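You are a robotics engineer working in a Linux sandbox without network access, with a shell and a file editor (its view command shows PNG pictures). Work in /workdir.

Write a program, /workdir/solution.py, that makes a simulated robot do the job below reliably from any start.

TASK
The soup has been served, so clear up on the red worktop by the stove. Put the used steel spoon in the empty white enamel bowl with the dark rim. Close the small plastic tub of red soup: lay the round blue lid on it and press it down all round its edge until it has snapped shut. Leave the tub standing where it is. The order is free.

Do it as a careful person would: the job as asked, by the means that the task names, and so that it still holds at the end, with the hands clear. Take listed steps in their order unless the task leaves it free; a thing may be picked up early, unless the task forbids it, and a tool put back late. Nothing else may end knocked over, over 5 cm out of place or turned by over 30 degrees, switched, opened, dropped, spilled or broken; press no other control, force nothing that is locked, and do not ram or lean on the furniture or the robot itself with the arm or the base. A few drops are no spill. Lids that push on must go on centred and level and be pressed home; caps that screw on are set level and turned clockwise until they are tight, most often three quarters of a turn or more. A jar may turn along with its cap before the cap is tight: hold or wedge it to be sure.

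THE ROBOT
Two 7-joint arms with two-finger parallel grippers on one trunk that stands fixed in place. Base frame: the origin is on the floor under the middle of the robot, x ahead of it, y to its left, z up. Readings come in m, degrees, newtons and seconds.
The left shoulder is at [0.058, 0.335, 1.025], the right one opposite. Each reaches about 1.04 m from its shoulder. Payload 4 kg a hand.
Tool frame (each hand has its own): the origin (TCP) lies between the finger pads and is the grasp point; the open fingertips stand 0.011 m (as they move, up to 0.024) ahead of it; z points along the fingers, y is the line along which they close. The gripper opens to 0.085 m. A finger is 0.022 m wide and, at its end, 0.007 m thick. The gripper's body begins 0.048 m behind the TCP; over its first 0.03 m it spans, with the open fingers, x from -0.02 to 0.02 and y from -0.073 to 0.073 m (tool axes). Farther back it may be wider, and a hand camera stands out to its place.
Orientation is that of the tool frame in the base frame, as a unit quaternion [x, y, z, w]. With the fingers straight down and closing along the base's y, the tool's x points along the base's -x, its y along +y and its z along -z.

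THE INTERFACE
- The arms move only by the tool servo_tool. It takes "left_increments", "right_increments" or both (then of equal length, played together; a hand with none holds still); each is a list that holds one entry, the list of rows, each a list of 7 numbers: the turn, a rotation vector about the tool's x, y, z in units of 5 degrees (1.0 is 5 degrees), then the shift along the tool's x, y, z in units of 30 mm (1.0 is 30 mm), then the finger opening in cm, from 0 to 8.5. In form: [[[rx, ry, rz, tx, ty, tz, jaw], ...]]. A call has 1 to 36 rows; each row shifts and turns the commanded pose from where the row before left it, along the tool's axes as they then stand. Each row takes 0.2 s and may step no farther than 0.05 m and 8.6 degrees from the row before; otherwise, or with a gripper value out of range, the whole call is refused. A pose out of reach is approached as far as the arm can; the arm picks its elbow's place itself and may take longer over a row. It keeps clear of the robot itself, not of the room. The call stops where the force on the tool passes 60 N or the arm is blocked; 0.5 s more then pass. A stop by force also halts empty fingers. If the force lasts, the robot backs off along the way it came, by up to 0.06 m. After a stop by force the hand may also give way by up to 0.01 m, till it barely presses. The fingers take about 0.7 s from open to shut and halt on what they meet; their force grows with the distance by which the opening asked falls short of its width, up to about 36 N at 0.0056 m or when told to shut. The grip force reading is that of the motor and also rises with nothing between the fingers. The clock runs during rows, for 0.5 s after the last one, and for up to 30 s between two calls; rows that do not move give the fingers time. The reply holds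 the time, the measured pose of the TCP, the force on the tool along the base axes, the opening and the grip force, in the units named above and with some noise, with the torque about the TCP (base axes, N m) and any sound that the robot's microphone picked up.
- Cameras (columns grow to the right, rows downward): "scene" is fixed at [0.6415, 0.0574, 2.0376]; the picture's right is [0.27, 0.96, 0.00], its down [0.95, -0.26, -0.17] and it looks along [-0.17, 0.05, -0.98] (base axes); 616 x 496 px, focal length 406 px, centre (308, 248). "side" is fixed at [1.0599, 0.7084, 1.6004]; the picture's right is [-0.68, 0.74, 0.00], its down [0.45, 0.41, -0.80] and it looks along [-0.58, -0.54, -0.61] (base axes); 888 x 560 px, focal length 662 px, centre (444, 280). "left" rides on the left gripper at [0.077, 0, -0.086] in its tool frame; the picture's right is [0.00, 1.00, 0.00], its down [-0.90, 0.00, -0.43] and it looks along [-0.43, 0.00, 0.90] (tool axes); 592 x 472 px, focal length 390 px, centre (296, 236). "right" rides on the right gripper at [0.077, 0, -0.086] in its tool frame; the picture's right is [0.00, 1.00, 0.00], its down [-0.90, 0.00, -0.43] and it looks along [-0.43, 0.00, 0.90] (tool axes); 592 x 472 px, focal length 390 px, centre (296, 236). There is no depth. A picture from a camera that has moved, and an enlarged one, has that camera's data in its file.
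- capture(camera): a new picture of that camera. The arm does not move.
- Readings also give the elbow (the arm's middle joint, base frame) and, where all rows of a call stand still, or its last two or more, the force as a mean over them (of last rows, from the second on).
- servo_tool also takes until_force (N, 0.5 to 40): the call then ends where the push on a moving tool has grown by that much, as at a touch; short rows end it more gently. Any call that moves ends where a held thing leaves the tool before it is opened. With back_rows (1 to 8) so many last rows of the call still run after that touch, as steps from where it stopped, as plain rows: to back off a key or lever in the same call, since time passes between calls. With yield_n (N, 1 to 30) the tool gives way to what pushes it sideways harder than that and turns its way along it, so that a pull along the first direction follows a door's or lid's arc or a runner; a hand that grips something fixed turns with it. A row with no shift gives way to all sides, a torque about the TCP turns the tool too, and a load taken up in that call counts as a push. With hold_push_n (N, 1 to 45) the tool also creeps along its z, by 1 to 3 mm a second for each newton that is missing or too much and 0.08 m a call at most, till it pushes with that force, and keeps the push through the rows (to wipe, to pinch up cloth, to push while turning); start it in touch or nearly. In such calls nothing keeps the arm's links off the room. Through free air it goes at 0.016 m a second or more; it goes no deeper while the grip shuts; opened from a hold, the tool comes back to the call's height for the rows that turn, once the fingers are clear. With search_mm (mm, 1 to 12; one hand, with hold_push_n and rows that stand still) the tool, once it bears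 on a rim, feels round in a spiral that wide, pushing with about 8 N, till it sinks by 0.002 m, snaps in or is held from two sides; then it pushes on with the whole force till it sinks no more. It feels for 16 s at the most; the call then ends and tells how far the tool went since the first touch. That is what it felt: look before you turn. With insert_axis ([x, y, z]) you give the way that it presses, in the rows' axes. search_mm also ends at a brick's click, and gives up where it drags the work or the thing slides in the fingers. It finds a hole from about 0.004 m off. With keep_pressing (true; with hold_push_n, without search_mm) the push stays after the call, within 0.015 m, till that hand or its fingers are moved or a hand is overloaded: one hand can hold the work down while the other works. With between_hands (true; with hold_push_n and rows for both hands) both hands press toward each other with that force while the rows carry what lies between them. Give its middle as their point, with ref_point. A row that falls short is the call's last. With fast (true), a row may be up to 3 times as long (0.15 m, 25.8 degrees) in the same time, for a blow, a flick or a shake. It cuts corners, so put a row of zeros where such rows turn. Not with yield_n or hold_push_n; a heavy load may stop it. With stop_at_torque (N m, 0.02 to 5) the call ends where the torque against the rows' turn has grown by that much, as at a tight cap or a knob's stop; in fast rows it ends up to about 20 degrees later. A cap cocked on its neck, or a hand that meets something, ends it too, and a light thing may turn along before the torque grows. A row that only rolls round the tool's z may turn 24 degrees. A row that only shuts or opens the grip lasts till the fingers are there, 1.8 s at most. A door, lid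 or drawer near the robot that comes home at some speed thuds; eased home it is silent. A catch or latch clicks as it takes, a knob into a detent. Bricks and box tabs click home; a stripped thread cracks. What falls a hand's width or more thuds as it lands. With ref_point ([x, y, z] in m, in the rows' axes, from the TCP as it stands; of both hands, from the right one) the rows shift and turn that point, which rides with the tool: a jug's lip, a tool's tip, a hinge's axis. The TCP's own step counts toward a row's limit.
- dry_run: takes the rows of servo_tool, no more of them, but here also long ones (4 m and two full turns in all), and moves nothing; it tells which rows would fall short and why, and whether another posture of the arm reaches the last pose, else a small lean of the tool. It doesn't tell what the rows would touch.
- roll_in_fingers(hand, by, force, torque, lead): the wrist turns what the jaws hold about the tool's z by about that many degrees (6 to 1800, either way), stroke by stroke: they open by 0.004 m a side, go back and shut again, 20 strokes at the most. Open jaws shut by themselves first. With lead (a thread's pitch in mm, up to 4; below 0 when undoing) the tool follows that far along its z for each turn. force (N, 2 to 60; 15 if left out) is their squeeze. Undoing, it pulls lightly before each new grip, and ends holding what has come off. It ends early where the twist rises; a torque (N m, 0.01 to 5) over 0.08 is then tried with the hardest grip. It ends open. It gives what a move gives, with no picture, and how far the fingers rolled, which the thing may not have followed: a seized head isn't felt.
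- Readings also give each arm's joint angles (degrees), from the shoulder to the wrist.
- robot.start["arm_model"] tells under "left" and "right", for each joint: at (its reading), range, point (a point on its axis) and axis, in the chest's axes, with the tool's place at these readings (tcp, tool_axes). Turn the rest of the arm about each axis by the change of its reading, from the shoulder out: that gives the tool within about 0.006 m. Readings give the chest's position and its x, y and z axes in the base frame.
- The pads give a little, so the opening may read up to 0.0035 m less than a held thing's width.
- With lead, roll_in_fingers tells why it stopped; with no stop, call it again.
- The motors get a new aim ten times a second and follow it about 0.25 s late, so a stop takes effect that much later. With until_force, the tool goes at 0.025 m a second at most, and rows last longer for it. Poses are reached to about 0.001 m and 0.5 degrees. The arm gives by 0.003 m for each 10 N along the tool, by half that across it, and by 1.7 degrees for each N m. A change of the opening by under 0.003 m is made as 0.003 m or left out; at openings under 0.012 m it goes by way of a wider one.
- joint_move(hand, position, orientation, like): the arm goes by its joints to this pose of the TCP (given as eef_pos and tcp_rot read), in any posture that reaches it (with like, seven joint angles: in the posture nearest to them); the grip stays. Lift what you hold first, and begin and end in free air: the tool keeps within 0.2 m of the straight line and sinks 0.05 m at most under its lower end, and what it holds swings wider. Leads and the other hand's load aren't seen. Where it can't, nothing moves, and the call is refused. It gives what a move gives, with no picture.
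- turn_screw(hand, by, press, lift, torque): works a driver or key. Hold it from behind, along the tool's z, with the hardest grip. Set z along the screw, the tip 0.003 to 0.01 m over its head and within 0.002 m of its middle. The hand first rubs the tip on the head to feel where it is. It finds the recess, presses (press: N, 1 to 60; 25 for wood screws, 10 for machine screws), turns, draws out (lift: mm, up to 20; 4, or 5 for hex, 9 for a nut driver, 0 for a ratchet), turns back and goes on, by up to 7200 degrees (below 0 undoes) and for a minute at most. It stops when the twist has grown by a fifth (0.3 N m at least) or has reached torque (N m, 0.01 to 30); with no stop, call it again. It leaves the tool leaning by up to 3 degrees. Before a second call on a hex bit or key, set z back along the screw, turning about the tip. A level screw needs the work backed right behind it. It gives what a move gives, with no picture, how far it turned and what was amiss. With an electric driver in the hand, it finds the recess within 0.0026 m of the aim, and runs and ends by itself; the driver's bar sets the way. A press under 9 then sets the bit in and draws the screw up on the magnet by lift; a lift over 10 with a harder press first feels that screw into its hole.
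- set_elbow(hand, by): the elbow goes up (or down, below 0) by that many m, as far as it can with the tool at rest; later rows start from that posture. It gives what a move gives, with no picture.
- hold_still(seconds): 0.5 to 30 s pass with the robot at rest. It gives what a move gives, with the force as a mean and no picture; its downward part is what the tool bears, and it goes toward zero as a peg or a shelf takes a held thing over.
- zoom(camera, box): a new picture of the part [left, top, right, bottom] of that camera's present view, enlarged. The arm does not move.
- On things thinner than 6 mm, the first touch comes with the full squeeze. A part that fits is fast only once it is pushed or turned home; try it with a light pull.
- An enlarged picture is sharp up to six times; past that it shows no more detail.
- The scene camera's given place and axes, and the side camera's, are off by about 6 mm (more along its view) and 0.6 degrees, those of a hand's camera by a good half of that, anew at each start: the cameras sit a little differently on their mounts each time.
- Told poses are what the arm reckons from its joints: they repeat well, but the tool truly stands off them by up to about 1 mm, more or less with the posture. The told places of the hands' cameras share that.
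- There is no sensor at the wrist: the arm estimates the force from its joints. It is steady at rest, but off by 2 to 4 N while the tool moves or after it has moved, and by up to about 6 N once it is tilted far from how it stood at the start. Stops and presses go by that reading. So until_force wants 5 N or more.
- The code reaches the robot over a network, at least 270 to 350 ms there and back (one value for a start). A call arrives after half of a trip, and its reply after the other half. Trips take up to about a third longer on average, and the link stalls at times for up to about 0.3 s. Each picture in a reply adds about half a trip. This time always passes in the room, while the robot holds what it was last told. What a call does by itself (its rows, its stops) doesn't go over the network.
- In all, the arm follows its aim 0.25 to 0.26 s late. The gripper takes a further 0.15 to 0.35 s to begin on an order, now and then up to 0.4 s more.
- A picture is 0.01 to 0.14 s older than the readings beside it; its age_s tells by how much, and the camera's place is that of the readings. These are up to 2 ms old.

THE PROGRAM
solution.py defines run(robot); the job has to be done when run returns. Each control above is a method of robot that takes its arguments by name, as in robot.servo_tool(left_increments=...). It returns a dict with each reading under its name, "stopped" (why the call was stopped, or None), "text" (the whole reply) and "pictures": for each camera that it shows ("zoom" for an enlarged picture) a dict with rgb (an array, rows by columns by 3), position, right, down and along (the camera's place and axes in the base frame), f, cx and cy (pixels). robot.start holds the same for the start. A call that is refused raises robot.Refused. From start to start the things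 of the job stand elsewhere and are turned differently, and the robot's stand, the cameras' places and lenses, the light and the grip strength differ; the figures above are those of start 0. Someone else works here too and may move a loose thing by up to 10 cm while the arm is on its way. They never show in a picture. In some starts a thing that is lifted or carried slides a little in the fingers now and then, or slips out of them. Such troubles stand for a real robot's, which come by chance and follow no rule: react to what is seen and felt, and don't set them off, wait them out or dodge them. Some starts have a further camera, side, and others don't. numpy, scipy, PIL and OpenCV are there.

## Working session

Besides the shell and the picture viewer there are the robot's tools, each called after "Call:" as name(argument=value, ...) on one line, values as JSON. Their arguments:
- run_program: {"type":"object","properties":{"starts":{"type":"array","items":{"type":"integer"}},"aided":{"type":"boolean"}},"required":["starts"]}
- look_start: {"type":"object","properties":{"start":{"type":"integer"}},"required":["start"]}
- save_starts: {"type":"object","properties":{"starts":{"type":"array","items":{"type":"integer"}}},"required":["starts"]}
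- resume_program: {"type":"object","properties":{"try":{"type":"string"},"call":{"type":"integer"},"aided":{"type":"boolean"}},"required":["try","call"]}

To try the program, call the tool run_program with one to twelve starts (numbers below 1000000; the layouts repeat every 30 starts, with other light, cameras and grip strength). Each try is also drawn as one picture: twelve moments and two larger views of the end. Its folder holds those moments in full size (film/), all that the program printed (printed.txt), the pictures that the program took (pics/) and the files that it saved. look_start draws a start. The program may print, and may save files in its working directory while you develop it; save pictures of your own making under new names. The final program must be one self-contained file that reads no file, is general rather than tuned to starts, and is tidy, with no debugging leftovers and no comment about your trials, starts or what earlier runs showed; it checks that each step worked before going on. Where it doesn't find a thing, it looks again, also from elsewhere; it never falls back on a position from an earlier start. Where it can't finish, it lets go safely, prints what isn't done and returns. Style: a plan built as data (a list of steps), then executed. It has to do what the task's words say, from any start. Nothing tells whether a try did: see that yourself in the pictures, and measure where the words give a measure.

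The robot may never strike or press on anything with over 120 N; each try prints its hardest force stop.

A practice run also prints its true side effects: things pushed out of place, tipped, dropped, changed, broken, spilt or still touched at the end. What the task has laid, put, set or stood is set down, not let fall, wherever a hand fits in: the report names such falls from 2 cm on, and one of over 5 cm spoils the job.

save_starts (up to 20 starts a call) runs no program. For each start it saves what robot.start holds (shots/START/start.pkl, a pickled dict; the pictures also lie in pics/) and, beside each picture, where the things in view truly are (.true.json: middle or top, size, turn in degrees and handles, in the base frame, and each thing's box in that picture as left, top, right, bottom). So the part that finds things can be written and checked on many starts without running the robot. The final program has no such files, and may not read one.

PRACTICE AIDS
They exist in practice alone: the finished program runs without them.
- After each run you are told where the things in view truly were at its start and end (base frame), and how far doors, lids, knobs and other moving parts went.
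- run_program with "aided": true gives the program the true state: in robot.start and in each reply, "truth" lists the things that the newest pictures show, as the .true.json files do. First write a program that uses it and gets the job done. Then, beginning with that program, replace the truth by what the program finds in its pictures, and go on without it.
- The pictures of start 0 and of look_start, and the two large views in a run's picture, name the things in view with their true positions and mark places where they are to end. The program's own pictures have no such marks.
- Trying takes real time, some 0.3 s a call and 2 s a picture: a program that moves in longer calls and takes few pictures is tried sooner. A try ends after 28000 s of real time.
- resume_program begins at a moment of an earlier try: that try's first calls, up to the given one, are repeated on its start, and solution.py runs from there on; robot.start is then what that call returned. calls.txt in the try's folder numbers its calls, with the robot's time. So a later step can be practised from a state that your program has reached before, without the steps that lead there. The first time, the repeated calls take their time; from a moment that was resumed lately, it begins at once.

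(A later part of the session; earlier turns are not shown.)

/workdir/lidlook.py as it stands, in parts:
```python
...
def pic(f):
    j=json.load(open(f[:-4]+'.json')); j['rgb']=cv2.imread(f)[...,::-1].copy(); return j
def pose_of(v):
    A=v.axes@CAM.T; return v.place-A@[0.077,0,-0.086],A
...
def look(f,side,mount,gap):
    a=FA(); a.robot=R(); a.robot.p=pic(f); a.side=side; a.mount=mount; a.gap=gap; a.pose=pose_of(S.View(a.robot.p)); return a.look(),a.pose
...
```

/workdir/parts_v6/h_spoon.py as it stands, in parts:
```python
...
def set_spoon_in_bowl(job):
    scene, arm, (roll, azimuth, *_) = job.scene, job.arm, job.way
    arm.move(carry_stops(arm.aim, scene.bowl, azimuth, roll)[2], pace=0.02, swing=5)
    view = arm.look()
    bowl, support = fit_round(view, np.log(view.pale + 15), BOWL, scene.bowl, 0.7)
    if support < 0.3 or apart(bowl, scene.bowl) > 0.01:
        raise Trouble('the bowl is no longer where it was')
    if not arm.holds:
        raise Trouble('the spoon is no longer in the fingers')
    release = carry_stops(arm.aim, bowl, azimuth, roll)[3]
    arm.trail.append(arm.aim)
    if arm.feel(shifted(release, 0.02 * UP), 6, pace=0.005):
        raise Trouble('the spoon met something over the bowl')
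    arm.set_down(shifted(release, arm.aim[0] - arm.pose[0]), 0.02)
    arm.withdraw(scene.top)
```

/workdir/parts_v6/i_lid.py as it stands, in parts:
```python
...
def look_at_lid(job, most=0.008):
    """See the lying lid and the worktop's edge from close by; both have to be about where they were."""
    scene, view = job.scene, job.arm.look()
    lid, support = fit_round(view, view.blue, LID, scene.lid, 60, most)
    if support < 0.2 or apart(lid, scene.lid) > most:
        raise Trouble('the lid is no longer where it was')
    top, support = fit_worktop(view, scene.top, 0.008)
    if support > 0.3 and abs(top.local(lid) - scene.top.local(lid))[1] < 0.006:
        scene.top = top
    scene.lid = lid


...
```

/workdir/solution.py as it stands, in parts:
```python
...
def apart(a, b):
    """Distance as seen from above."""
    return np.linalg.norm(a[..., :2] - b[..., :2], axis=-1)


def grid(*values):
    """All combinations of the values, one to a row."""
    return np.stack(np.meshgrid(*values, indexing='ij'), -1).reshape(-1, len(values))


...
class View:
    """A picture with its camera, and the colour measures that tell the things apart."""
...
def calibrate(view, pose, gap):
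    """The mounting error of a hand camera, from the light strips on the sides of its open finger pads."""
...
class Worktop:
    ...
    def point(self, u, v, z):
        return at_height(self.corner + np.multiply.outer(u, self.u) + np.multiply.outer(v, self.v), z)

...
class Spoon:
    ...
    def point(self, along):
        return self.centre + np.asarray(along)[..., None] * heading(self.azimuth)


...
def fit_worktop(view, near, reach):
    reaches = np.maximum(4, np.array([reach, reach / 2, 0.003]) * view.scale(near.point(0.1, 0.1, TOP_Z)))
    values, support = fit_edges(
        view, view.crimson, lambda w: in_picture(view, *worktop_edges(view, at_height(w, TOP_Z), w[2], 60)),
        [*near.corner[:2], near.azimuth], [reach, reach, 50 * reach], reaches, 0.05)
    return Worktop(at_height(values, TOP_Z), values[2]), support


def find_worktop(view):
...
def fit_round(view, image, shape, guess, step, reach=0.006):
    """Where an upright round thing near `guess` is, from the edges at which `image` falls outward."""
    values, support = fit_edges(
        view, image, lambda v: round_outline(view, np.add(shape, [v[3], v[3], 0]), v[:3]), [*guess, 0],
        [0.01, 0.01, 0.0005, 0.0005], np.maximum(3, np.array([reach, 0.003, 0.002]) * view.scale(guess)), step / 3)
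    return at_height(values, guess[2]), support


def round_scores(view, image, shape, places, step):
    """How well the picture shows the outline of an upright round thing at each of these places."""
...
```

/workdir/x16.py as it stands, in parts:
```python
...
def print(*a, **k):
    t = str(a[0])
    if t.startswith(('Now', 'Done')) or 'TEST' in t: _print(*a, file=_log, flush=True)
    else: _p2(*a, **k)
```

```bash
cd /workdir && cp -r parts parts_v6b 2>/dev/null; 
sed -i 's/lid, support = fit_round(view, view.blue, LID, scene.lid, 60, most)/lid, support = fit_round(view, view.blue, LID, scene.lid, 30, most)/' parts/i_lid.py
sed -i 's/if arm.feel(shifted(release, 0.02 \* UP), 6, pace=0.005):/if arm.feel(shifted(release, 0.02 * UP), 8, pace=0.005):/' parts/h_spoon.py
cp solution.py tmp/solution_v6.py && ./build.sh && diff tmp/solution_v6.py solution.py; md5sum solution.py
cat > lidlook3.py <<'E'
import sys
sys.argv=[sys.argv[0],'solution.py']
exec(open('lidlook.py').read())
rows={'pushed':[],'side':[]}
for d in sorted(glob.glob('runs/07[13]_start*')):
    mounts={}
    for s in('left','right'):
        v=S.View(pic(f'{d}/pics/000_{s}.png')); mounts[s]=S.calibrate(v,pose_of(v),0.0853)
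    top=S.find_worktop(S.View(pic(f'{d}/pics/000_scene.png')))
    fs=sorted(f for f in glob.glob(d+'/pics/*.png') if f.endswith(('left.png','right.png')) and '/000_' not in f)
    va,_=look([f for f in fs if f.endswith('left.png')][0],'left',mounts['left'],0.0853); top,_=S.fit_worktop(va,top,0.03)
    for a,b in zip(fs,fs[1:]):
        if not(a.endswith('right.png') and b.endswith('right.png')): continue
        vb,pb=look(b,'right',mounts['right'],S.PINCH_GAP)
        if abs(pb[1][2,2])>0.1 or pb[0][2]>0.99: continue
        va,pa=look(a,'right',mounts['right'],S.PUSH_GAP)
        u,v=S.grid(np.arange(0.04,0.34,0.002),np.arange(0.018,0.031,0.002)).T
        pl=top.point(u,v,S.TOP_Z+S.LID_H); g=pl[S.round_scores(vb,vb.blue,S.LID,pl,60).argmax()]
        for k,vw,most in(('pushed',va,0.02),('side',vb,0.008)):
            (l1,s1),(l2,s2)=(S.fit_round(vw,vw.blue,S.LID,g,st,most) for st in(60,30))
            rows[k].append([s1,s2,S.apart(l1,l2)*1000])
for k,r in rows.items():
    r=np.array(r); print(k,len(r),'support min 60/30',r[:,:2].min(0).round(2),'difference mm max/med',r[:,2].max().round(2),np.median(r[:,2]).round(2))
E
python3 lidlook3.py
```

```text
1159c1159
<     if arm.feel(shifted(release, 0.02 * UP), 6, pace=0.005):
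---
>     if arm.feel(shifted(release, 0.02 * UP), 8, pace=0.005):
1190c1190
<     lid, support = fit_round(view, view.blue, LID, scene.lid, 60, most)
---
>     lid, support = fit_round(view, view.blue, LID, scene.lid, 30, most)
16365c86cd89e6f243509a3f4eb84d78  solution.pyTraceback (most recent call last):
  File "/workdir/lidlook3.py", line 23, in <module>
    r=np.array(r); print(k,len(r),'support min 60/30',r[:,:2].min(0).round(2),'difference mm max/med',r[:,2].max().round(2),np.median(r[:,2]).round(2))
                                                      ~^^^^^^
IndexError: too many indices for array: array is 1-dimensional, but 2 were indexed
```

```bash
cd /workdir && sed -n 640,646p solution.py && cat runs/073_start1050/pics/104_right.json && sed -i 's/pb\[0\]\[2\]>0.99/pb[0][2]>1.0 or abs(pose_of(S.View(pic(a)))[1][2,2])<0.7/; s/abs(pb\[1\]\[2,2\])>0.1/abs(pb[1][2,2])>0.3/' lidlook3.py && python3 lidlook3.py
```

```text
def pinch_stops(pinch):
    """From where the hand looks at a thing that overhangs the worktop, down beside the worktop, and in over the thing."""
    ahead = pinch[1][..., 2]
    return [shifted(pinch, 0.085 * UP - 0.05 * ahead), shifted(pinch, -0.035 * ahead), pinch]


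# ---------------------------------------------------------------- moving and looking
{"position": [0.4044, -0.178, 1.0002], "right": [0.0, -0.0019, 1.0], "down": [0.4912, -0.871, -0.0016], "along": [0.871, 0.4912, 0.0009], "f": 389.6, "cx": 296.0, "cy": 236.0, "age_s": 0.022}pushed 2 support min 60/30 [0.7 0.7] difference mm max/med 0.0 0.0
side 2 support min 60/30 [1. 1.] difference mm max/med 0.0 0.0
```

```bash
cd /workdir && sed -i 's/pb\[0\]\[2\]>1.0 /pb[0][2]>1.01 /' lidlook3.py && python3 lidlook3.py
```

```text
pushed 24 support min 60/30 [0.46 0.46] difference mm max/med 0.08 0.0
side 24 support min 60/30 [0.8  0.89] difference mm max/med 0.06 0.0
```

Call:
run_program(starts=[1056,1057,1058,1059,1060,1061,1062,1063,1064,1065,1066,1067])

```text
start 1056: the program ran to its end; ended at 286 s after 129 calls; force stops 0; side effects: none; picture: runs/074_start1056/film.png
truly, at the start (base frame, m): spoon middle [0.754, 0.158, 0.914], turned -4.0 degrees; enamel bowl middle [0.915, -0.039, 0.953], turned 42.0 degrees; soup tub middle [0.791, -0.187, 0.945], turned 9.0 degrees
truly, at the end (base frame, m): spoon middle [0.884, -0.04, 0.966], turned 0.0 degrees; enamel bowl middle [0.915, -0.039, 0.953], turned 42.0 degrees; soup tub middle [0.791, -0.186, 0.945], turned 8.0 degrees
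truly, parts that move: front right burner knob turns from 0 (shut) to 170 (open) degrees: 0 at the start, 0 to 0 on the way, 0 at the end; stove-side top drawer slides from 0 (shut) to 410 (open) mm: 0 at the start, 0 to 0 on the way, 0 at the end; back right burner knob turns from 0 (shut) to 170 (open) degrees: 0 at the start, 0 to 0 on the way, 0 at the end; stove-side second drawer slides from 0 (shut) to 410 (open) mm: 0 at the start, 0 to 0 on the way, 0 at the end
Now: put the spoon in the bowl.
Now: lay the lid on the tub.
Now: press the lid shut all round.
Done: put the spoon in the bowl.
Done: lay the lid on the tub.
Done: centre the lid.
Done: press the lid shut all round.

start 1057: the program ran to its end; ended at 291 s after 129 calls; force stops 0; side effects: none; picture: runs/074_start1057/film.png
truly, at the start (base frame, m): spoon middle [0.685, 0.094, 0.914], turned 57.0 degrees; enamel bowl middle [0.9, -0.06, 0.953], turned 46.0 degrees; soup tub middle [0.745, -0.235, 0.945], turned -77.0 degrees; soup tub lid middle [0.628, -0.091, 0.915], turned -135.0 degrees
truly, at the end (base frame, m): spoon middle [0.869, -0.061, 0.966], turned -1.0 degrees; enamel bowl middle [0.9, -0.06, 0.953], turned 46.0 degrees; soup tub middle [0.746, -0.235, 0.945], turned -76.0 degrees
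truly, parts that move: stove-side top drawer slides from 0 (shut) to 410 (open) mm: 0 at the start, 0 to 0 on the way, 0 at the end; front right burner knob turns from 0 (shut) to 170 (open) degrees: 0 at the start, 0 to 0 on the way, 0 at the end; back right burner knob turns from 0 (shut) to 170 (open) degrees: 0 at the start, 0 to 0 on the way, 0 at the end; stove-side second drawer slides from 0 (shut) to 410 (open) mm: 0 at the start, 0 to 0 on the way, 0 at the end
Now: put the spoon in the bowl.
Now: lay the lid on the tub.
Now: press the lid shut all round.
Done: put the spoon in the bowl.
Done: lay the lid on the tub.
Done: centre the lid.
Done: press the lid shut all round.

start 1058: the program ran to its end; ended at 338 s after 146 calls; force stops 0; side effects: none; picture: runs/074_start1058/film.png
truly, at the start (base frame, m): spoon middle [0.751, 0.12, 0.914], turned 24.0 degrees; enamel bowl middle [0.878, -0.008, 0.953], turned -135.0 degrees; soup tub middle [0.793, -0.171, 0.945], turned 26.0 degrees; soup tub lid middle [0.605, -0.068, 0.915], turned -135.0 degrees
truly, at the end (base frame, m): spoon middle [0.844, -0.007, 0.967], turned -1.0 degrees; enamel bowl middle [0.878, -0.008, 0.953], turned -135.0 degrees; soup tub middle [0.798, -0.168, 0.945], turned 27.0 degrees
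truly, parts that move: front right burner knob turns from 0 (shut) to 170 (open) degrees: 0 at the start, 0 to 0 on the way, 0 at the end; stove-side top drawer slides from 0 (shut) to 410 (open) mm: 0 at the start, 0 to 0 on the way, 0 at the end; back right burner knob turns from 0 (shut) to 170 (open) degrees: 0 at the start, 0 to 0 on the way, 0 at the end; stove-side second drawer slides from 0 (shut) to 410 (open) mm: 0 at the start, 0 to 0 on the way, 0 at the end; hood light switch turns from -12 (shut) to 12 (open) degrees: -12 at the start, -12 to -12 on the way, -12 at the end
Now: put the spoon in the bowl.
Now: lay the lid on the tub.
Now: centre the lid.
Now: press the lid shut all round.
Done: put the spoon in the bowl.
Done: lay the lid on the tub.
Done: centre the lid.
Done: press the lid shut all round.

start 1059: the program ran to its end; ended at 289 s after 129 calls; force stops 0; side effects: none; picture: runs/074_start1059/film.png
truly, at the start (base frame, m): spoon middle [0.687, 0.092, 0.914], turned 20.0 degrees; enamel bowl middle [0.877, -0.052, 0.953], turned 89.0 degrees; soup tub middle [0.731, -0.181, 0.945], turned 39.0 degrees
truly, at the end (base frame, m): spoon middle [0.845, -0.052, 0.967], turned 0.0 degrees; enamel bowl middle [0.877, -0.052, 0.953], turned 89.0 degrees; soup tub middle [0.732, -0.181, 0.945], turned 40.0 degrees; soup tub lid middle [0.732, -0.181, 0.978], turned -136.0 degrees
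truly, parts that move: stove-side top drawer slides from 0 (shut) to 410 (open) mm: 0 at the start, 0 to 0 on the way, 0 at the end; front right burner knob turns from 0 (shut) to 170 (open) degrees: 0 at the start, 0 to 0 on the way, 0 at the end; back right burner knob turns from 0 (shut) to 170 (open) degrees: 0 at the start, 0 to 0 on the way, 0 at the end; stove-side second drawer slides from 0 (shut) to 410 (open) mm: 0 at the start, 0 to 0 on the way, 0 at the end
Now: put the spoon in the bowl.
Now: lay the lid on the tub.
Now: press the lid shut all round.
Done: put the spoon in the bowl.
Done: lay the lid on the tub.
Done: centre the lid.
Done: press the lid shut all round.

start 1060: the program ran to its end; ended at 360 s after 152 calls; force stops 0; side effects: none; picture: runs/074_start1060/film.png
truly, at the start (base frame, m): spoon middle [0.767, 0.076, 0.914], turned 22.0 degrees; enamel bowl middle [0.933, -0.037, 0.953], turned -115.0 degrees; soup tub middle [0.811, -0.201, 0.945], turned 16.0 degrees
truly, at the end (base frame, m): spoon middle [0.904, -0.035, 0.966], turned 0.0 degrees; enamel bowl middle [0.933, -0.037, 0.953], turned -115.0 degrees; soup tub middle [0.812, -0.201, 0.945], turned 16.0 degrees
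truly, parts that move: stove-side top drawer slides from 0 (shut) to 410 (open) mm: 0 at the start, 0 to 0 on the way, 0 at the end; front right burner knob turns from 0 (shut) to 170 (open) degrees: 0 at the start, 0 to 0 on the way, 0 at the end; stove-side second drawer slides from 0 (shut) to 410 (open) mm: 0 at the start, 0 to 0 on the way, 0 at the end; back right burner knob turns from 0 (shut) to 170 (open) degrees: 0 at the start, 0 to 0 on the way, 0 at the end
Now: put the spoon in the bowl.
Now: lay the lid on the tub.
That did not work: the lid has slipped in the fingers.
Now: lay the lid on the tub.
Now: press the lid shut all round.
Done: put the spoon in the bowl.
Done: lay the lid on the tub.
Done: centre the lid.
Done: press the lid shut all round.

start 1061: the program ran to its end; ended at 406 s after 179 calls; force stops 0; side effects: none; picture: runs/074_start1061/film.png
truly, at the start (base frame, m): spoon middle [0.728, 0.135, 0.914], turned -141.0 degrees; enamel bowl middle [0.894, 0.019, 0.953], turned -146.0 degrees; soup tub middle [0.731, -0.157, 0.945], turned 131.0 degrees; soup tub lid middle [0.617, -0.008, 0.915], turned -135.0 degrees
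truly, at the end (base frame, m): spoon middle [0.861, 0.02, 0.967], turned 1.0 degrees; enamel bowl middle [0.894, 0.019, 0.953], turned -146.0 degrees; soup tub middle [0.733, -0.155, 0.945], turned 132.0 degrees
truly, parts that move: front right burner knob turns from 0 (shut) to 170 (open) degrees: 0 at the start, 0 to 0 on the way, 0 at the end; stove-side top drawer slides from 0 (shut) to 410 (open) mm: 0 at the start, 0 to 0 on the way, 0 at the end; back right burner knob turns from 0 (shut) to 170 (open) degrees: 0 at the start, 0 to 0 on the way, 0 at the end; stove-side second drawer slides from 0 (shut) to 410 (open) mm: 0 at the start, 0 to 0 on the way, 0 at the end; end wall cabinet door turns from 0 (shut) to 95 (open) degrees: 0 at the start, 0 to 0 on the way, 0 at the end
Now: put the spoon in the bowl.
That did not work: the spoon is no longer where it was.
Now: put the spoon in the bowl.
Now: lay the lid on the tub.
Now: centre the lid.
Now: press the lid shut all round.
Done: put the spoon in the bowl.
Done: lay the lid on the tub.
Done: centre the lid.
Done: press the lid shut all round.

start 1062: the program ran to its end; ended at 319 s after 142 calls; force stops 0; side effects: none; picture: runs/074_start1062/film.png
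truly, at the start (base frame, m): spoon middle [0.753, 0.048, 0.914], turned -51.0 degrees; enamel bowl middle [0.925, -0.055, 0.953], turned -135.0 degrees; soup tub middle [0.744, -0.212, 0.945], turned -141.0 degrees; soup tub lid middle [0.653, -0.115, 0.915], turned -135.0 degrees
truly, at the end (base frame, m): spoon middle [0.893, -0.054, 0.966], turned -1.0 degrees; enamel bowl middle [0.925, -0.055, 0.953], turned -135.0 degrees; soup tub middle [0.745, -0.212, 0.945], turned -141.0 degrees
truly, parts that move: front right burner knob turns from 0 (shut) to 170 (open) degrees: 0 at the start, 0 to 0 on the way, 0 at the end; stove-side top drawer slides from 0 (shut) to 410 (open) mm: 0 at the start, 0 to 0 on the way, 0 at the end; back right burner knob turns from 0 (shut) to 170 (open) degrees: 0 at the start, 0 to 0 on the way, 0 at the end; stove-side second drawer slides from 0 (shut) to 410 (open) mm: 0 at the start, 0 to 0 on the way, 0 at the end
Now: put the spoon in the bowl.
That did not work: the spoon is no longer where it was.
Now: put the spoon in the bowl.
Now: lay the lid on the tub.
Now: press the lid shut all round.
Done: put the spoon in the bowl.
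Done: lay the lid on the tub.
Done: centre the lid.
Done: press the lid shut all round.

start 1063: the program ran to its end; ended at 363 s after 157 calls; force stops 0; side effects: none; picture: runs/074_start1063/film.png
truly, at the start (base frame, m): spoon middle [0.758, 0.115, 0.914], turned 47.0 degrees; enamel bowl middle [0.878, -0.02, 0.953], turned -34.0 degrees; soup tub middle [0.697, -0.211, 0.945], turned -79.0 degrees; soup tub lid middle [0.56, -0.076, 0.915], turned -135.0 degrees; shaker cap middle [0.804, -0.327, 1.04], turned -135.0 degrees
truly, at the end (base frame, m): spoon middle [0.846, -0.019, 0.967], turned -1.0 degrees; enamel bowl middle [0.878, -0.02, 0.953], turned -34.0 degrees; soup tub middle [0.7, -0.209, 0.945], turned -79.0 degrees
truly, parts that move: front right burner knob turns from 0 (shut) to 170 (open) degrees: 0 at the start, 0 to 0 on the way, 0 at the end; stove-side top drawer slides from 0 (shut) to 410 (open) mm: 0 at the start, 0 to 0 on the way, 0 at the end; back right burner knob turns from 0 (shut) to 170 (open) degrees: 0 at the start, 0 to 0 on the way, 0 at the end; stove-side second drawer slides from 0 (shut) to 410 (open) mm: 0 at the start, 0 to 0 on the way, 0 at the end
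Now: put the spoon in the bowl.
That did not work: the spoon is no longer where it was.
Now: put the spoon in the bowl.
Now: lay the lid on the tub.
Now: centre the lid.
Now: press the lid shut all round.
Done: put the spoon in the bowl.
Done: lay the lid on the tub.
Done: centre the lid.
Done: press the lid shut all round.

start 1064: the program ran to its end; ended at 309 s after 131 calls; force stops 0; side effects: none; picture: runs/074_start1064/film.png
truly, at the start (base frame, m): spoon middle [0.74, 0.1, 0.914], turned -121.0 degrees; enamel bowl middle [0.846, -0.051, 0.953], turned 135.0 degrees; soup tub middle [0.685, -0.165, 0.945], turned -15.0 degrees; soup tub lid middle [0.559, -0.078, 0.915], turned -135.0 degrees
truly, at the end (base frame, m): spoon middle [0.819, -0.049, 0.965], turned 2.0 degrees; enamel bowl middle [0.846, -0.051, 0.953], turned 135.0 degrees; soup tub middle [0.686, -0.164, 0.945], turned -15.0 degrees; soup tub lid middle [0.686, -0.164, 0.978], turned -136.0 degrees
truly, parts that move: stove-side top drawer slides from 0 (shut) to 410 (open) mm: 0 at the start, 0 to 0 on the way, 0 at the end; front right burner knob turns from 0 (shut) to 170 (open) degrees: 0 at the start, 0 to 0 on the way, 0 at the end; back right burner knob turns from 0 (shut) to 170 (open) degrees: 0 at the start, 0 to 0 on the way, 0 at the end; stove-side second drawer slides from 0 (shut) to 410 (open) mm: 0 at the start, 0 to 0 on the way, 0 at the end; end wall cabinet door turns from 0 (shut) to 95 (open) degrees: 0 at the start, 0 to 0 on the way, 0 at the end
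Now: put the spoon in the bowl.
Now: lay the lid on the tub.
Now: press the lid shut all round.
Done: put the spoon in the bowl.
Done: lay the lid on the tub.
Done: centre the lid.
Done: press the lid shut all round.

start 1065: the program ran to its end; ended at 340 s after 144 calls; force stops 0; side effects: none; picture: runs/074_start1065/film.png
truly, at the start (base frame, m): spoon middle [0.797, 0.083, 0.914], turned -30.0 degrees; enamel bowl middle [0.943, -0.087, 0.953], turned 59.0 degrees; soup tub middle [0.805, -0.24, 0.945], turned -85.0 degrees; soup tub lid middle [0.66, -0.123, 0.915], turned -135.0 degrees
truly, at the end (base frame, m): spoon middle [0.914, -0.078, 0.966], turned -20.0 degrees; enamel bowl middle [0.943, -0.087, 0.953], turned 59.0 degrees; soup tub middle [0.806, -0.239, 0.945], turned -84.0 degrees
truly, parts that move: front right burner knob turns from 0 (shut) to 170 (open) degrees: 0 at the start, 0 to 0 on the way, 0 at the end; stove-side top drawer slides from 0 (shut) to 410 (open) mm: 0 at the start, 0 to 0 on the way, 0 at the end; back right burner knob turns from 0 (shut) to 170 (open) degrees: 0 at the start, 0 to 0 on the way, 0 at the end; stove-side second drawer slides from 0 (shut) to 410 (open) mm: 0 at the start, 0 to 0 on the way, 0 at the end; end wall cabinet door turns from 0 (shut) to 95 (open) degrees: 0 at the start, 0 to 0 on the way, 0 at the end
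Now: put the spoon in the bowl.
Now: lay the lid on the tub.
Now: centre the lid.
Now: press the lid shut all round.
Done: put the spoon in the bowl.
Done: lay the lid on the tub.
Done: centre the lid.
Done: press the lid shut all round.

start 1066: the program ran to its end; ended at 373 s after 161 calls; force stops 0; side effects: none; picture: runs/074_start1066/film.png
truly, at the start (base frame, m): spoon middle [0.737, 0.086, 0.914], turned 18.0 degrees; enamel bowl middle [0.838, -0.039, 0.953], turned -135.0 degrees; soup tub middle [0.764, -0.18, 0.945], turned -40.0 degrees; soup tub lid middle [0.566, -0.099, 0.915], turned -135.0 degrees
truly, at the end (base frame, m): spoon middle [0.807, -0.029, 0.967], turned -21.0 degrees; enamel bowl middle [0.838, -0.039, 0.953], turned -135.0 degrees; soup tub middle [0.765, -0.179, 0.945], turned -40.0 degrees
truly, parts that move: front right burner knob turns from 0 (shut) to 170 (open) degrees: 0 at the start, 0 to 0 on the way, 0 at the end; stove-side top drawer slides from 0 (shut) to 410 (open) mm: 0 at the start, 0 to 0 on the way, 0 at the end; back right burner knob turns from 0 (shut) to 170 (open) degrees: 0 at the start, 0 to 0 on the way, 0 at the end; stove-side second drawer slides from 0 (shut) to 410 (open) mm: 0 at the start, 0 to 0 on the way, 0 at the end; end wall cabinet door turns from 0 (shut) to 95 (open) degrees: 0 at the start, 0 to 0 on the way, 0 at the end
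Now: put the spoon in the bowl.
That did not work: the spoon is no longer where it was.
Now: put the spoon in the bowl.
Now: lay the lid on the tub.
Now: centre the lid.
Now: press the lid shut all round.
Done: put the spoon in the bowl.
Done: lay the lid on the tub.
Done: centre the lid.
Done: press the lid shut all round.

start 1067: the program ran to its end; ended at 372 s after 161 calls; force stops 0; side effects: none; picture: runs/074_start1067/film.png
truly, at the start (base frame, m): spoon middle [0.603, 0.13, 0.914], turned 169.0 degrees; enamel bowl middle [0.757, -0.028, 0.953], turned -135.0 degrees; soup tub middle [0.601, -0.182, 0.945], turned 162.0 degrees; soup tub lid middle [0.484, -0.088, 0.915], turned -135.0 degrees
truly, at the end (base frame, m): spoon middle [0.726, -0.019, 0.966], turned -21.0 degrees; enamel bowl middle [0.757, -0.028, 0.953], turned -135.0 degrees; soup tub middle [0.602, -0.182, 0.945], turned 162.0 degrees
truly, parts that move: front right burner knob turns from 0 (shut) to 170 (open) degrees: 0 at the start, 0 to 0 on the way, 0 at the end; back right burner knob turns from 0 (shut) to 170 (open) degrees: 0 at the start, 0 to 0 on the way, 0 at the end; stove-side top drawer slides from 0 (shut) to 410 (open) mm: 0 at the start, 0 to 0 on the way, 0 at the end; stove-side second drawer slides from 0 (shut) to 410 (open) mm: 0 at the start, 0 to 0 on the way, 0 at the end; hood light switch turns from -12 (shut) to 12 (open) degrees: -12 at the start, -12 to -12 on the way, -12 at the end
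Now: put the spoon in the bowl.
That did not work: the spoon is no longer where it was.
Now: put the spoon in the bowl.
Now: lay the lid on the tub.
Now: centre the lid.
Now: press the lid shut all round.
Done: put the spoon in the bowl.
Done: lay the lid on the tub.
Done: centre the lid.
Done: press the lid shut all round.
```

```bash
cd /workdir && cat ends.py; python3 ends.py 074; python3 - <<'E'
import cv2, glob, numpy as np, os
ims=[]
for d in sorted(glob.glob('runs/074_start*')):
    f=sorted(glob.glob(d+'/pics/*_left.png'))[-1]
    im=cv2.imread(f)[20:300,130:480]; im=cv2.resize(im,(400,320),interpolation=cv2.INTER_CUBIC)
    cv2.putText(im,d.split('start')[1],(5,310),0,0.7,(0,255,255),2); ims.append(im)
cv2.imwrite('tmp/last.png',np.vstack([np.hstack(ims[i:i+4]) for i in range(0,12,4)]))
E
```

```text
import sys, glob, cv2, numpy as np
ims=[]
for d in sorted(glob.glob('runs/%s_*'%sys.argv[1])):
    im=cv2.imread(d+'/film.png')[660:980,170:570].copy()
    cv2.putText(im,d.split('start')[1],(4,22),0,0.7,(0,255,255),2); ims.append(im)
while len(ims)%4: ims.append(0*ims[0])
cv2.imwrite('tmp/ends.png',np.vstack([np.hstack(ims[i:i+4]) for i in range(0,len(ims),4)]))
```

View /workdir/tmp/last.png

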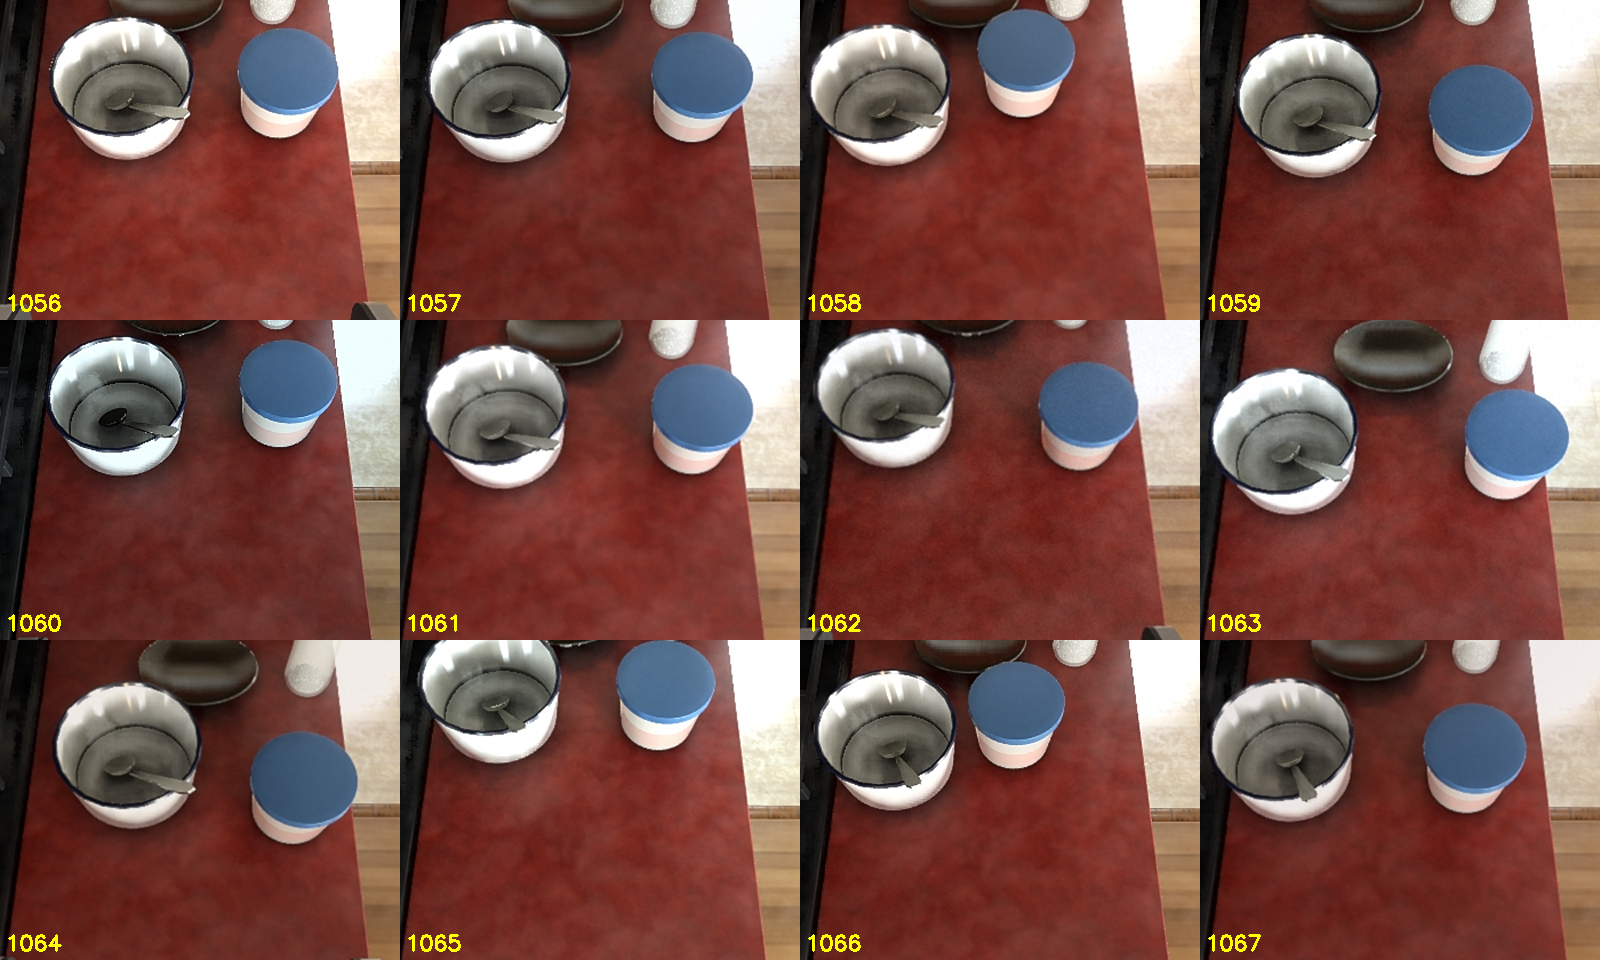

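Call:
run_program(starts=[1068,1069,1070,1071,1072,1073,1074,1075,1076])

```text
start 1068: the program ran to its end; ended at 411 s after 174 calls; force stops 0; side effects: none; picture: runs/075_start1068/film.png
truly, at the start (base frame, m): spoon middle [0.648, 0.072, 0.914], turned -147.0 degrees; enamel bowl middle [0.799, 0.009, 0.953], turned 26.0 degrees; soup tub middle [0.653, -0.159, 0.945], turned -151.0 degrees; soup tub lid middle [0.524, -0.042, 0.915], turned -135.0 degrees; shaker cap middle [0.768, -0.293, 1.04], turned -135.0 degrees; sugar shaker middle [0.768, -0.293, 0.977], turned -135.0 degrees
truly, at the end (base frame, m): spoon middle [0.771, 0.02, 0.966], turned -21.0 degrees; enamel bowl middle [0.799, 0.009, 0.953], turned 26.0 degrees; soup tub middle [0.65, -0.156, 0.945], turned -152.0 degrees; soup tub lid middle [0.65, -0.156, 0.978], turned -143.0 degrees
truly, parts that move: stove-side top drawer slides from 0 (shut) to 410 (open) mm: 0 at the start, 0 to 0 on the way, 0 at the end; front right burner knob turns from 0 (shut) to 170 (open) degrees: 0 at the start, 0 to 0 on the way, 0 at the end; back right burner knob turns from 0 (shut) to 170 (open) degrees: 0 at the start, 0 to 0 on the way, 0 at the end; stove-side second drawer slides from 0 (shut) to 410 (open) mm: 0 at the start, 0 to 0 on the way, 0 at the end; end wall cabinet door turns from 0 (shut) to 95 (open) degrees: 0 at the start, 0 to 0 on the way, 0 at the end
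Now: put the spoon in the bowl.
That did not work: the spoon is no longer where it was.
Now: put the spoon in the bowl.
Now: lay the lid on the tub.
Now: centre the lid.
Now: press the lid shut all round.
Done: put the spoon in the bowl.
Done: lay the lid on the tub.
Done: centre the lid.
Done: press the lid shut all round.

start 1069: the program ran to its end; ended at 371 s after 163 calls; force stops 0; side effects: none; picture: runs/075_start1069/film.png
truly, at the start (base frame, m): spoon middle [0.776, 0.135, 0.914], turned 170.0 degrees; enamel bowl middle [0.95, -0.013, 0.953], turned -41.0 degrees; soup tub middle [0.83, -0.242, 0.945], turned 118.0 degrees; soup tub lid middle [0.706, -0.098, 0.915], turned -135.0 degrees
truly, at the end (base frame, m): spoon middle [0.921, -0.012, 0.965], turned 0.0 degrees; enamel bowl middle [0.95, -0.013, 0.953], turned -41.0 degrees; soup tub middle [0.832, -0.24, 0.945], turned 119.0 degrees
truly, parts that move: stove-side top drawer slides from 0 (shut) to 410 (open) mm: 0 at the start, 0 to 0 on the way, 0 at the end; back right burner knob turns from 0 (shut) to 170 (open) degrees: 0 at the start, 0 to 0 on the way, 0 at the end; stove-side second drawer slides from 0 (shut) to 410 (open) mm: 0 at the start, 0 to 0 on the way, 0 at the end; end wall cabinet door turns from 0 (shut) to 95 (open) degrees: 0 at the start, 0 to 0 on the way, 0 at the end
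Now: put the spoon in the bowl.
Now: lay the lid on the tub.
Now: centre the lid.
Now: press the lid shut all round.
Done: put the spoon in the bowl.
Done: lay the lid on the tub.
Done: centre the lid.
Done: press the lid shut all round.

start 1070: the program ran to its end; ended at 365 s after 159 calls; force stops 0; side effects: none; picture: runs/075_start1070/film.png
truly, at the start (base frame, m): spoon middle [0.658, 0.108, 0.914], turned -172.0 degrees; enamel bowl middle [0.846, 0.046, 0.953], turned -134.0 degrees; soup tub middle [0.682, -0.133, 0.945], turned -103.0 degrees; soup tub lid middle [0.527, -0.039, 0.915], turned -135.0 degrees
truly, at the end (base frame, m): spoon middle [0.816, 0.048, 0.966], turned 1.0 degrees; enamel bowl middle [0.846, 0.046, 0.953], turned -134.0 degrees; soup tub middle [0.68, -0.129, 0.945], turned -102.0 degrees; soup tub lid middle [0.68, -0.129, 0.978], turned -155.0 degrees
truly, parts that move: front right burner knob turns from 0 (shut) to 170 (open) degrees: 0 at the start, 0 to 0 on the way, 0 at the end; stove-side top drawer slides from 0 (shut) to 410 (open) mm: 0 at the start, 0 to 0 on the way, 0 at the end; back right burner knob turns from 0 (shut) to 170 (open) degrees: 0 at the start, 0 to 0 on the way, 0 at the end; stove-side second drawer slides from 0 (shut) to 410 (open) mm: 0 at the start, 0 to 0 on the way, 0 at the end; hood light switch turns from -12 (shut) to 12 (open) degrees: -12 at the start, -12 to -12 on the way, -12 at the end
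Now: put the spoon in the bowl.
That did not work: the spoon is no longer where it was.
Now: put the spoon in the bowl.
Now: lay the lid on the tub.
Now: centre the lid.
Now: press the lid shut all round.
Done: put the spoon in the bowl.
Done: lay the lid on the tub.
Done: centre the lid.
Done: press the lid shut all round.

start 1071: the program ran to its end; ended at 652 s after 279 calls; force stops 0; side effects: soup tub lid on the floor; picture: runs/075_start1071/film.png
truly, at the start (base frame, m): spoon middle [0.725, 0.058, 0.914], turned 8.0 degrees; enamel bowl middle [0.896, -0.026, 0.953], turned -135.0 degrees; soup tub middle [0.769, -0.141, 0.945], turned -127.0 degrees; soup tub lid middle [0.624, -0.086, 0.915], turned -135.0 degrees
truly, at the end (base frame, m): spoon middle [0.866, -0.026, 0.965], turned -1.0 degrees; enamel bowl middle [0.896, -0.026, 0.953], turned -135.0 degrees; soup tub middle [0.769, -0.141, 0.945], turned -127.0 degrees
truly, parts that move: front right burner knob turns from 0 (shut) to 170 (open) degrees: 0 at the start, 0 to 0 on the way, 0 at the end; stove-side top drawer slides from 0 (shut) to 410 (open) mm: 0 at the start, 0 to 0 on the way, 0 at the end; back right burner knob turns from 0 (shut) to 170 (open) degrees: 0 at the start, 0 to 0 on the way, 0 at the end; stove-side second drawer slides from 0 (shut) to 410 (open) mm: 0 at the start, 0 to 0 on the way, 0 at the end; end wall cabinet door turns from 0 (shut) to 95 (open) degrees: 0 at the start, 0 to 0 on the way, 0 at the end
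Now: put the spoon in the bowl.
Now: lay the lid on the tub.
That did not work: the right hand stopped: stopped in row 7 (right hand): the held thing left the tool; the commanded pose is now the measured one.
Now: lay the lid on the tub.
That did not work: the lid or the tub is not to be seen.
Now: lay the lid on the tub.
That did not work: the lid or the tub is not to be seen.
Now: lay the lid on the tub.
That did not work: the lid or the tub is not to be seen.
Now: lay the lid on the tub.
That did not work: the lid or the tub is not to be seen.
Now: lay the lid on the tub.
That did not work: the lid or the tub is not to be seen.
Now: lay the lid on the tub.
That did not work: the lid or the tub is not to be seen.
Now: lay the lid on the tub.
That did not work: the lid or the tub is not to be seen.
Now: lay the lid on the tub.
That did not work: the lid or the tub is not to be seen.
Now: lay the lid on the tub.
That did not work: the lid or the tub is not to be seen.
Now: lay the lid on the tub.
That did not work: the lid or the tub is not to be seen.
Now: lay the lid on the tub.
That did not work: the lid or the tub is not to be seen.
Now: lay the lid on the tub.
That did not work: the lid or the tub is not to be seen.
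Now: lay the lid on the tub.
That did not work: the lid or the tub is not to be seen.
Now: lay the lid on the tub.
That did not work: the lid or the tub is not to be seen.
Now: lay the lid on the tub.
That did not work: the lid or the tub is not to be seen.
Now: lay the lid on the tub.
That did not work: the lid or the tub is not to be seen.
Now: lay the lid on the tub.
That did not work: the lid or the tub is not to be seen.
Now: lay the lid on the tub.
That did not work: the lid or the tub is not to be seen.
Now: lay the lid on the tub.
That did not work: the lid or the tub is not to be seen.
Done: put the spoon in the bowl.
NOT DONE: lay the lid on the tub.
NOT DONE: centre the lid.
NOT DONE: press the lid shut all round.

start 1072: the program ran to its end; ended at 315 s after 131 calls; force stops 0; side effects: none; picture: runs/075_start1072/film.png
truly, at the start (base frame, m): spoon middle [0.754, 0.075, 0.914], turned -166.0 degrees; enamel bowl middle [0.923, -0.054, 0.953], turned -135.0 degrees; soup tub middle [0.759, -0.269, 0.945], turned 159.0 degrees
truly, at the end (base frame, m): spoon middle [0.894, -0.053, 0.965], turned -1.0 degrees; enamel bowl middle [0.923, -0.054, 0.953], turned -135.0 degrees; soup tub middle [0.76, -0.269, 0.945], turned 159.0 degrees
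truly, parts that move: stove-side top drawer slides from 0 (shut) to 410 (open) mm: 0 at the start, 0 to 0 on the way, 0 at the end; front right burner knob turns from 0 (shut) to 170 (open) degrees: 0 at the start, 0 to 0 on the way, 0 at the end; back right burner knob turns from 0 (shut) to 170 (open) degrees: 0 at the start, 0 to 0 on the way, 0 at the end; stove-side second drawer slides from 0 (shut) to 410 (open) mm: 0 at the start, 0 to 0 on the way, 0 at the end
Now: put the spoon in the bowl.
Now: lay the lid on the tub.
Now: press the lid shut all round.
Done: put the spoon in the bowl.
Done: lay the lid on the tub.
Done: centre the lid.
Done: press the lid shut all round.

start 1073: the program ran to its end; ended at 463 s after 197 calls; force stops 0; side effects: none; picture: runs/075_start1073/film.png
truly, at the start (base frame, m): spoon middle [0.759, 0.138, 0.914], turned -95.0 degrees; enamel bowl middle [0.967, -0.07, 0.953], turned 41.0 degrees; soup tub middle [0.779, -0.254, 0.945], turned -66.0 degrees; soup tub lid middle [0.658, -0.121, 0.915], turned -135.0 degrees
truly, at the end (base frame, m): spoon middle [0.942, -0.058, 0.965], turned -18.0 degrees; enamel bowl middle [0.967, -0.07, 0.953], turned 41.0 degrees; soup tub middle [0.782, -0.25, 0.945], turned -66.0 degrees
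truly, parts that move: front right burner knob turns from 0 (shut) to 170 (open) degrees: 0 at the start, 0 to 0 on the way, 0 at the end; stove-side top drawer slides from 0 (shut) to 410 (open) mm: 0 at the start, 0 to 0 on the way, 0 at the end; back right burner knob turns from 0 (shut) to 170 (open) degrees: 0 at the start, 0 to 0 on the way, 0 at the end; stove-side second drawer slides from 0 (shut) to 410 (open) mm: 0 at the start, 0 to 0 on the way, 0 at the end
Now: put the spoon in the bowl.
That did not work: the fingers missed the spoon.
Now: put the spoon in the bowl.
Now: lay the lid on the tub.
Now: centre the lid.
Now: press the lid shut all round.
Done: put the spoon in the bowl.
Done: lay the lid on the tub.
Done: centre the lid.
Done: press the lid shut all round.

start 1074: the program ran to its end; ended at 335 s after 144 calls; force stops 0; side effects: none; picture: runs/075_start1074/film.png
truly, at the start (base frame, m): spoon middle [0.724, 0.129, 0.914], turned 43.0 degrees; enamel bowl middle [0.933, -0.046, 0.953], turned 138.0 degrees; soup tub middle [0.74, -0.228, 0.945], turned -101.0 degrees; soup tub lid middle [0.624, -0.086, 0.915], turned -135.0 degrees
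truly, at the end (base frame, m): spoon middle [0.903, -0.046, 0.966], turned 0.0 degrees; enamel bowl middle [0.933, -0.046, 0.953], turned 138.0 degrees; soup tub middle [0.743, -0.222, 0.945], turned -101.0 degrees
truly, parts that move: stove-side top drawer slides from 0 (shut) to 410 (open) mm: 0 at the start, 0 to 0 on the way, 0 at the end; back right burner knob turns from 0 (shut) to 170 (open) degrees: 0 at the start, 0 to 0 on the way, 0 at the end; stove-side second drawer slides from 0 (shut) to 410 (open) mm: 0 at the start, 0 to 0 on the way, 0 at the end
Now: put the spoon in the bowl.
Now: lay the lid on the tub.
Now: centre the lid.
Now: press the lid shut all round.
Done: put the spoon in the bowl.
Done: lay the lid on the tub.
Done: centre the lid.
Done: press the lid shut all round.

start 1075: the program ran to its end; ended at 358 s after 144 calls; force stops 0; side effects: none; picture: runs/075_start1075/film.png
truly, at the start (base frame, m): spoon middle [0.846, 0.038, 0.914], turned 22.0 degrees; enamel bowl middle [0.942, -0.072, 0.953], turned -135.0 degrees; soup tub middle [0.813, -0.235, 0.945], turned -77.0 degrees
truly, at the end (base frame, m): spoon middle [0.913, -0.06, 0.966], turned -20.0 degrees; enamel bowl middle [0.942, -0.072, 0.953], turned -135.0 degrees; soup tub middle [0.817, -0.233, 0.945], turned -78.0 degrees
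truly, parts that move: stove-side top drawer slides from 0 (shut) to 410 (open) mm: 0 at the start, 0 to 0 on the way, 0 at the end; front right burner knob turns from 0 (shut) to 170 (open) degrees: 0 at the start, 0 to 0 on the way, 0 at the end; stove-side second drawer slides from 0 (shut) to 410 (open) mm: 0 at the start, 0 to 0 on the way, 0 at the end; back right burner knob turns from 0 (shut) to 170 (open) degrees: 0 at the start, 0 to 0 on the way, 0 at the end; end wall cabinet door turns from 0 (shut) to 95 (open) degrees: 0 at the start, 0 to 0 on the way, 0 at the end
Now: put the spoon in the bowl.
Now: lay the lid on the tub.
Now: centre the lid.
Now: press the lid shut all round.
Done: put the spoon in the bowl.
Done: lay the lid on the tub.
Done: centre the lid.
Done: press the lid shut all round.

start 1076: the program ran to its end; ended at 416 s after 180 calls; force stops 0; side effects: none; picture: runs/075_start1076/film.png
truly, at the start (base frame, m): spoon middle [0.725, 0.11, 0.914], turned -103.0 degrees; enamel bowl middle [0.882, -0.013, 0.953], turned -135.0 degrees; soup tub middle [0.805, -0.176, 0.945], turned 57.0 degrees
truly, at the end (base frame, m): spoon middle [0.852, -0.013, 0.966], turned 0.0 degrees; enamel bowl middle [0.882, -0.013, 0.953], turned -135.0 degrees; soup tub middle [0.808, -0.175, 0.945], turned 57.0 degrees
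truly, parts that move: front right burner knob turns from 0 (shut) to 170 (open) degrees: 0 at the start, 0 to 0 on the way, 0 at the end; back right burner knob turns from 0 (shut) to 170 (open) degrees: 0 at the start, 0 to 0 on the way, 0 at the end; stove-side top drawer slides from 0 (shut) to 410 (open) mm: 0 at the start, 0 to 0 on the way, 0 at the end; stove-side second drawer slides from 0 (shut) to 410 (open) mm: 0 at the start, 0 to 0 on the way, 0 at the end; hood light switch turns from -12 (shut) to 12 (open) degrees: -12 at the start, -12 to -12 on the way, -12 at the end
Now: put the spoon in the bowl.
That did not work: the fingers missed the spoon.
Now: put the spoon in the bowl.
Now: lay the lid on the tub.
Now: centre the lid.
Now: press the lid shut all round.
Done: put the spoon in the bowl.
Done: lay the lid on the tub.
Done: centre the lid.
Done: press the lid shut all round.
```

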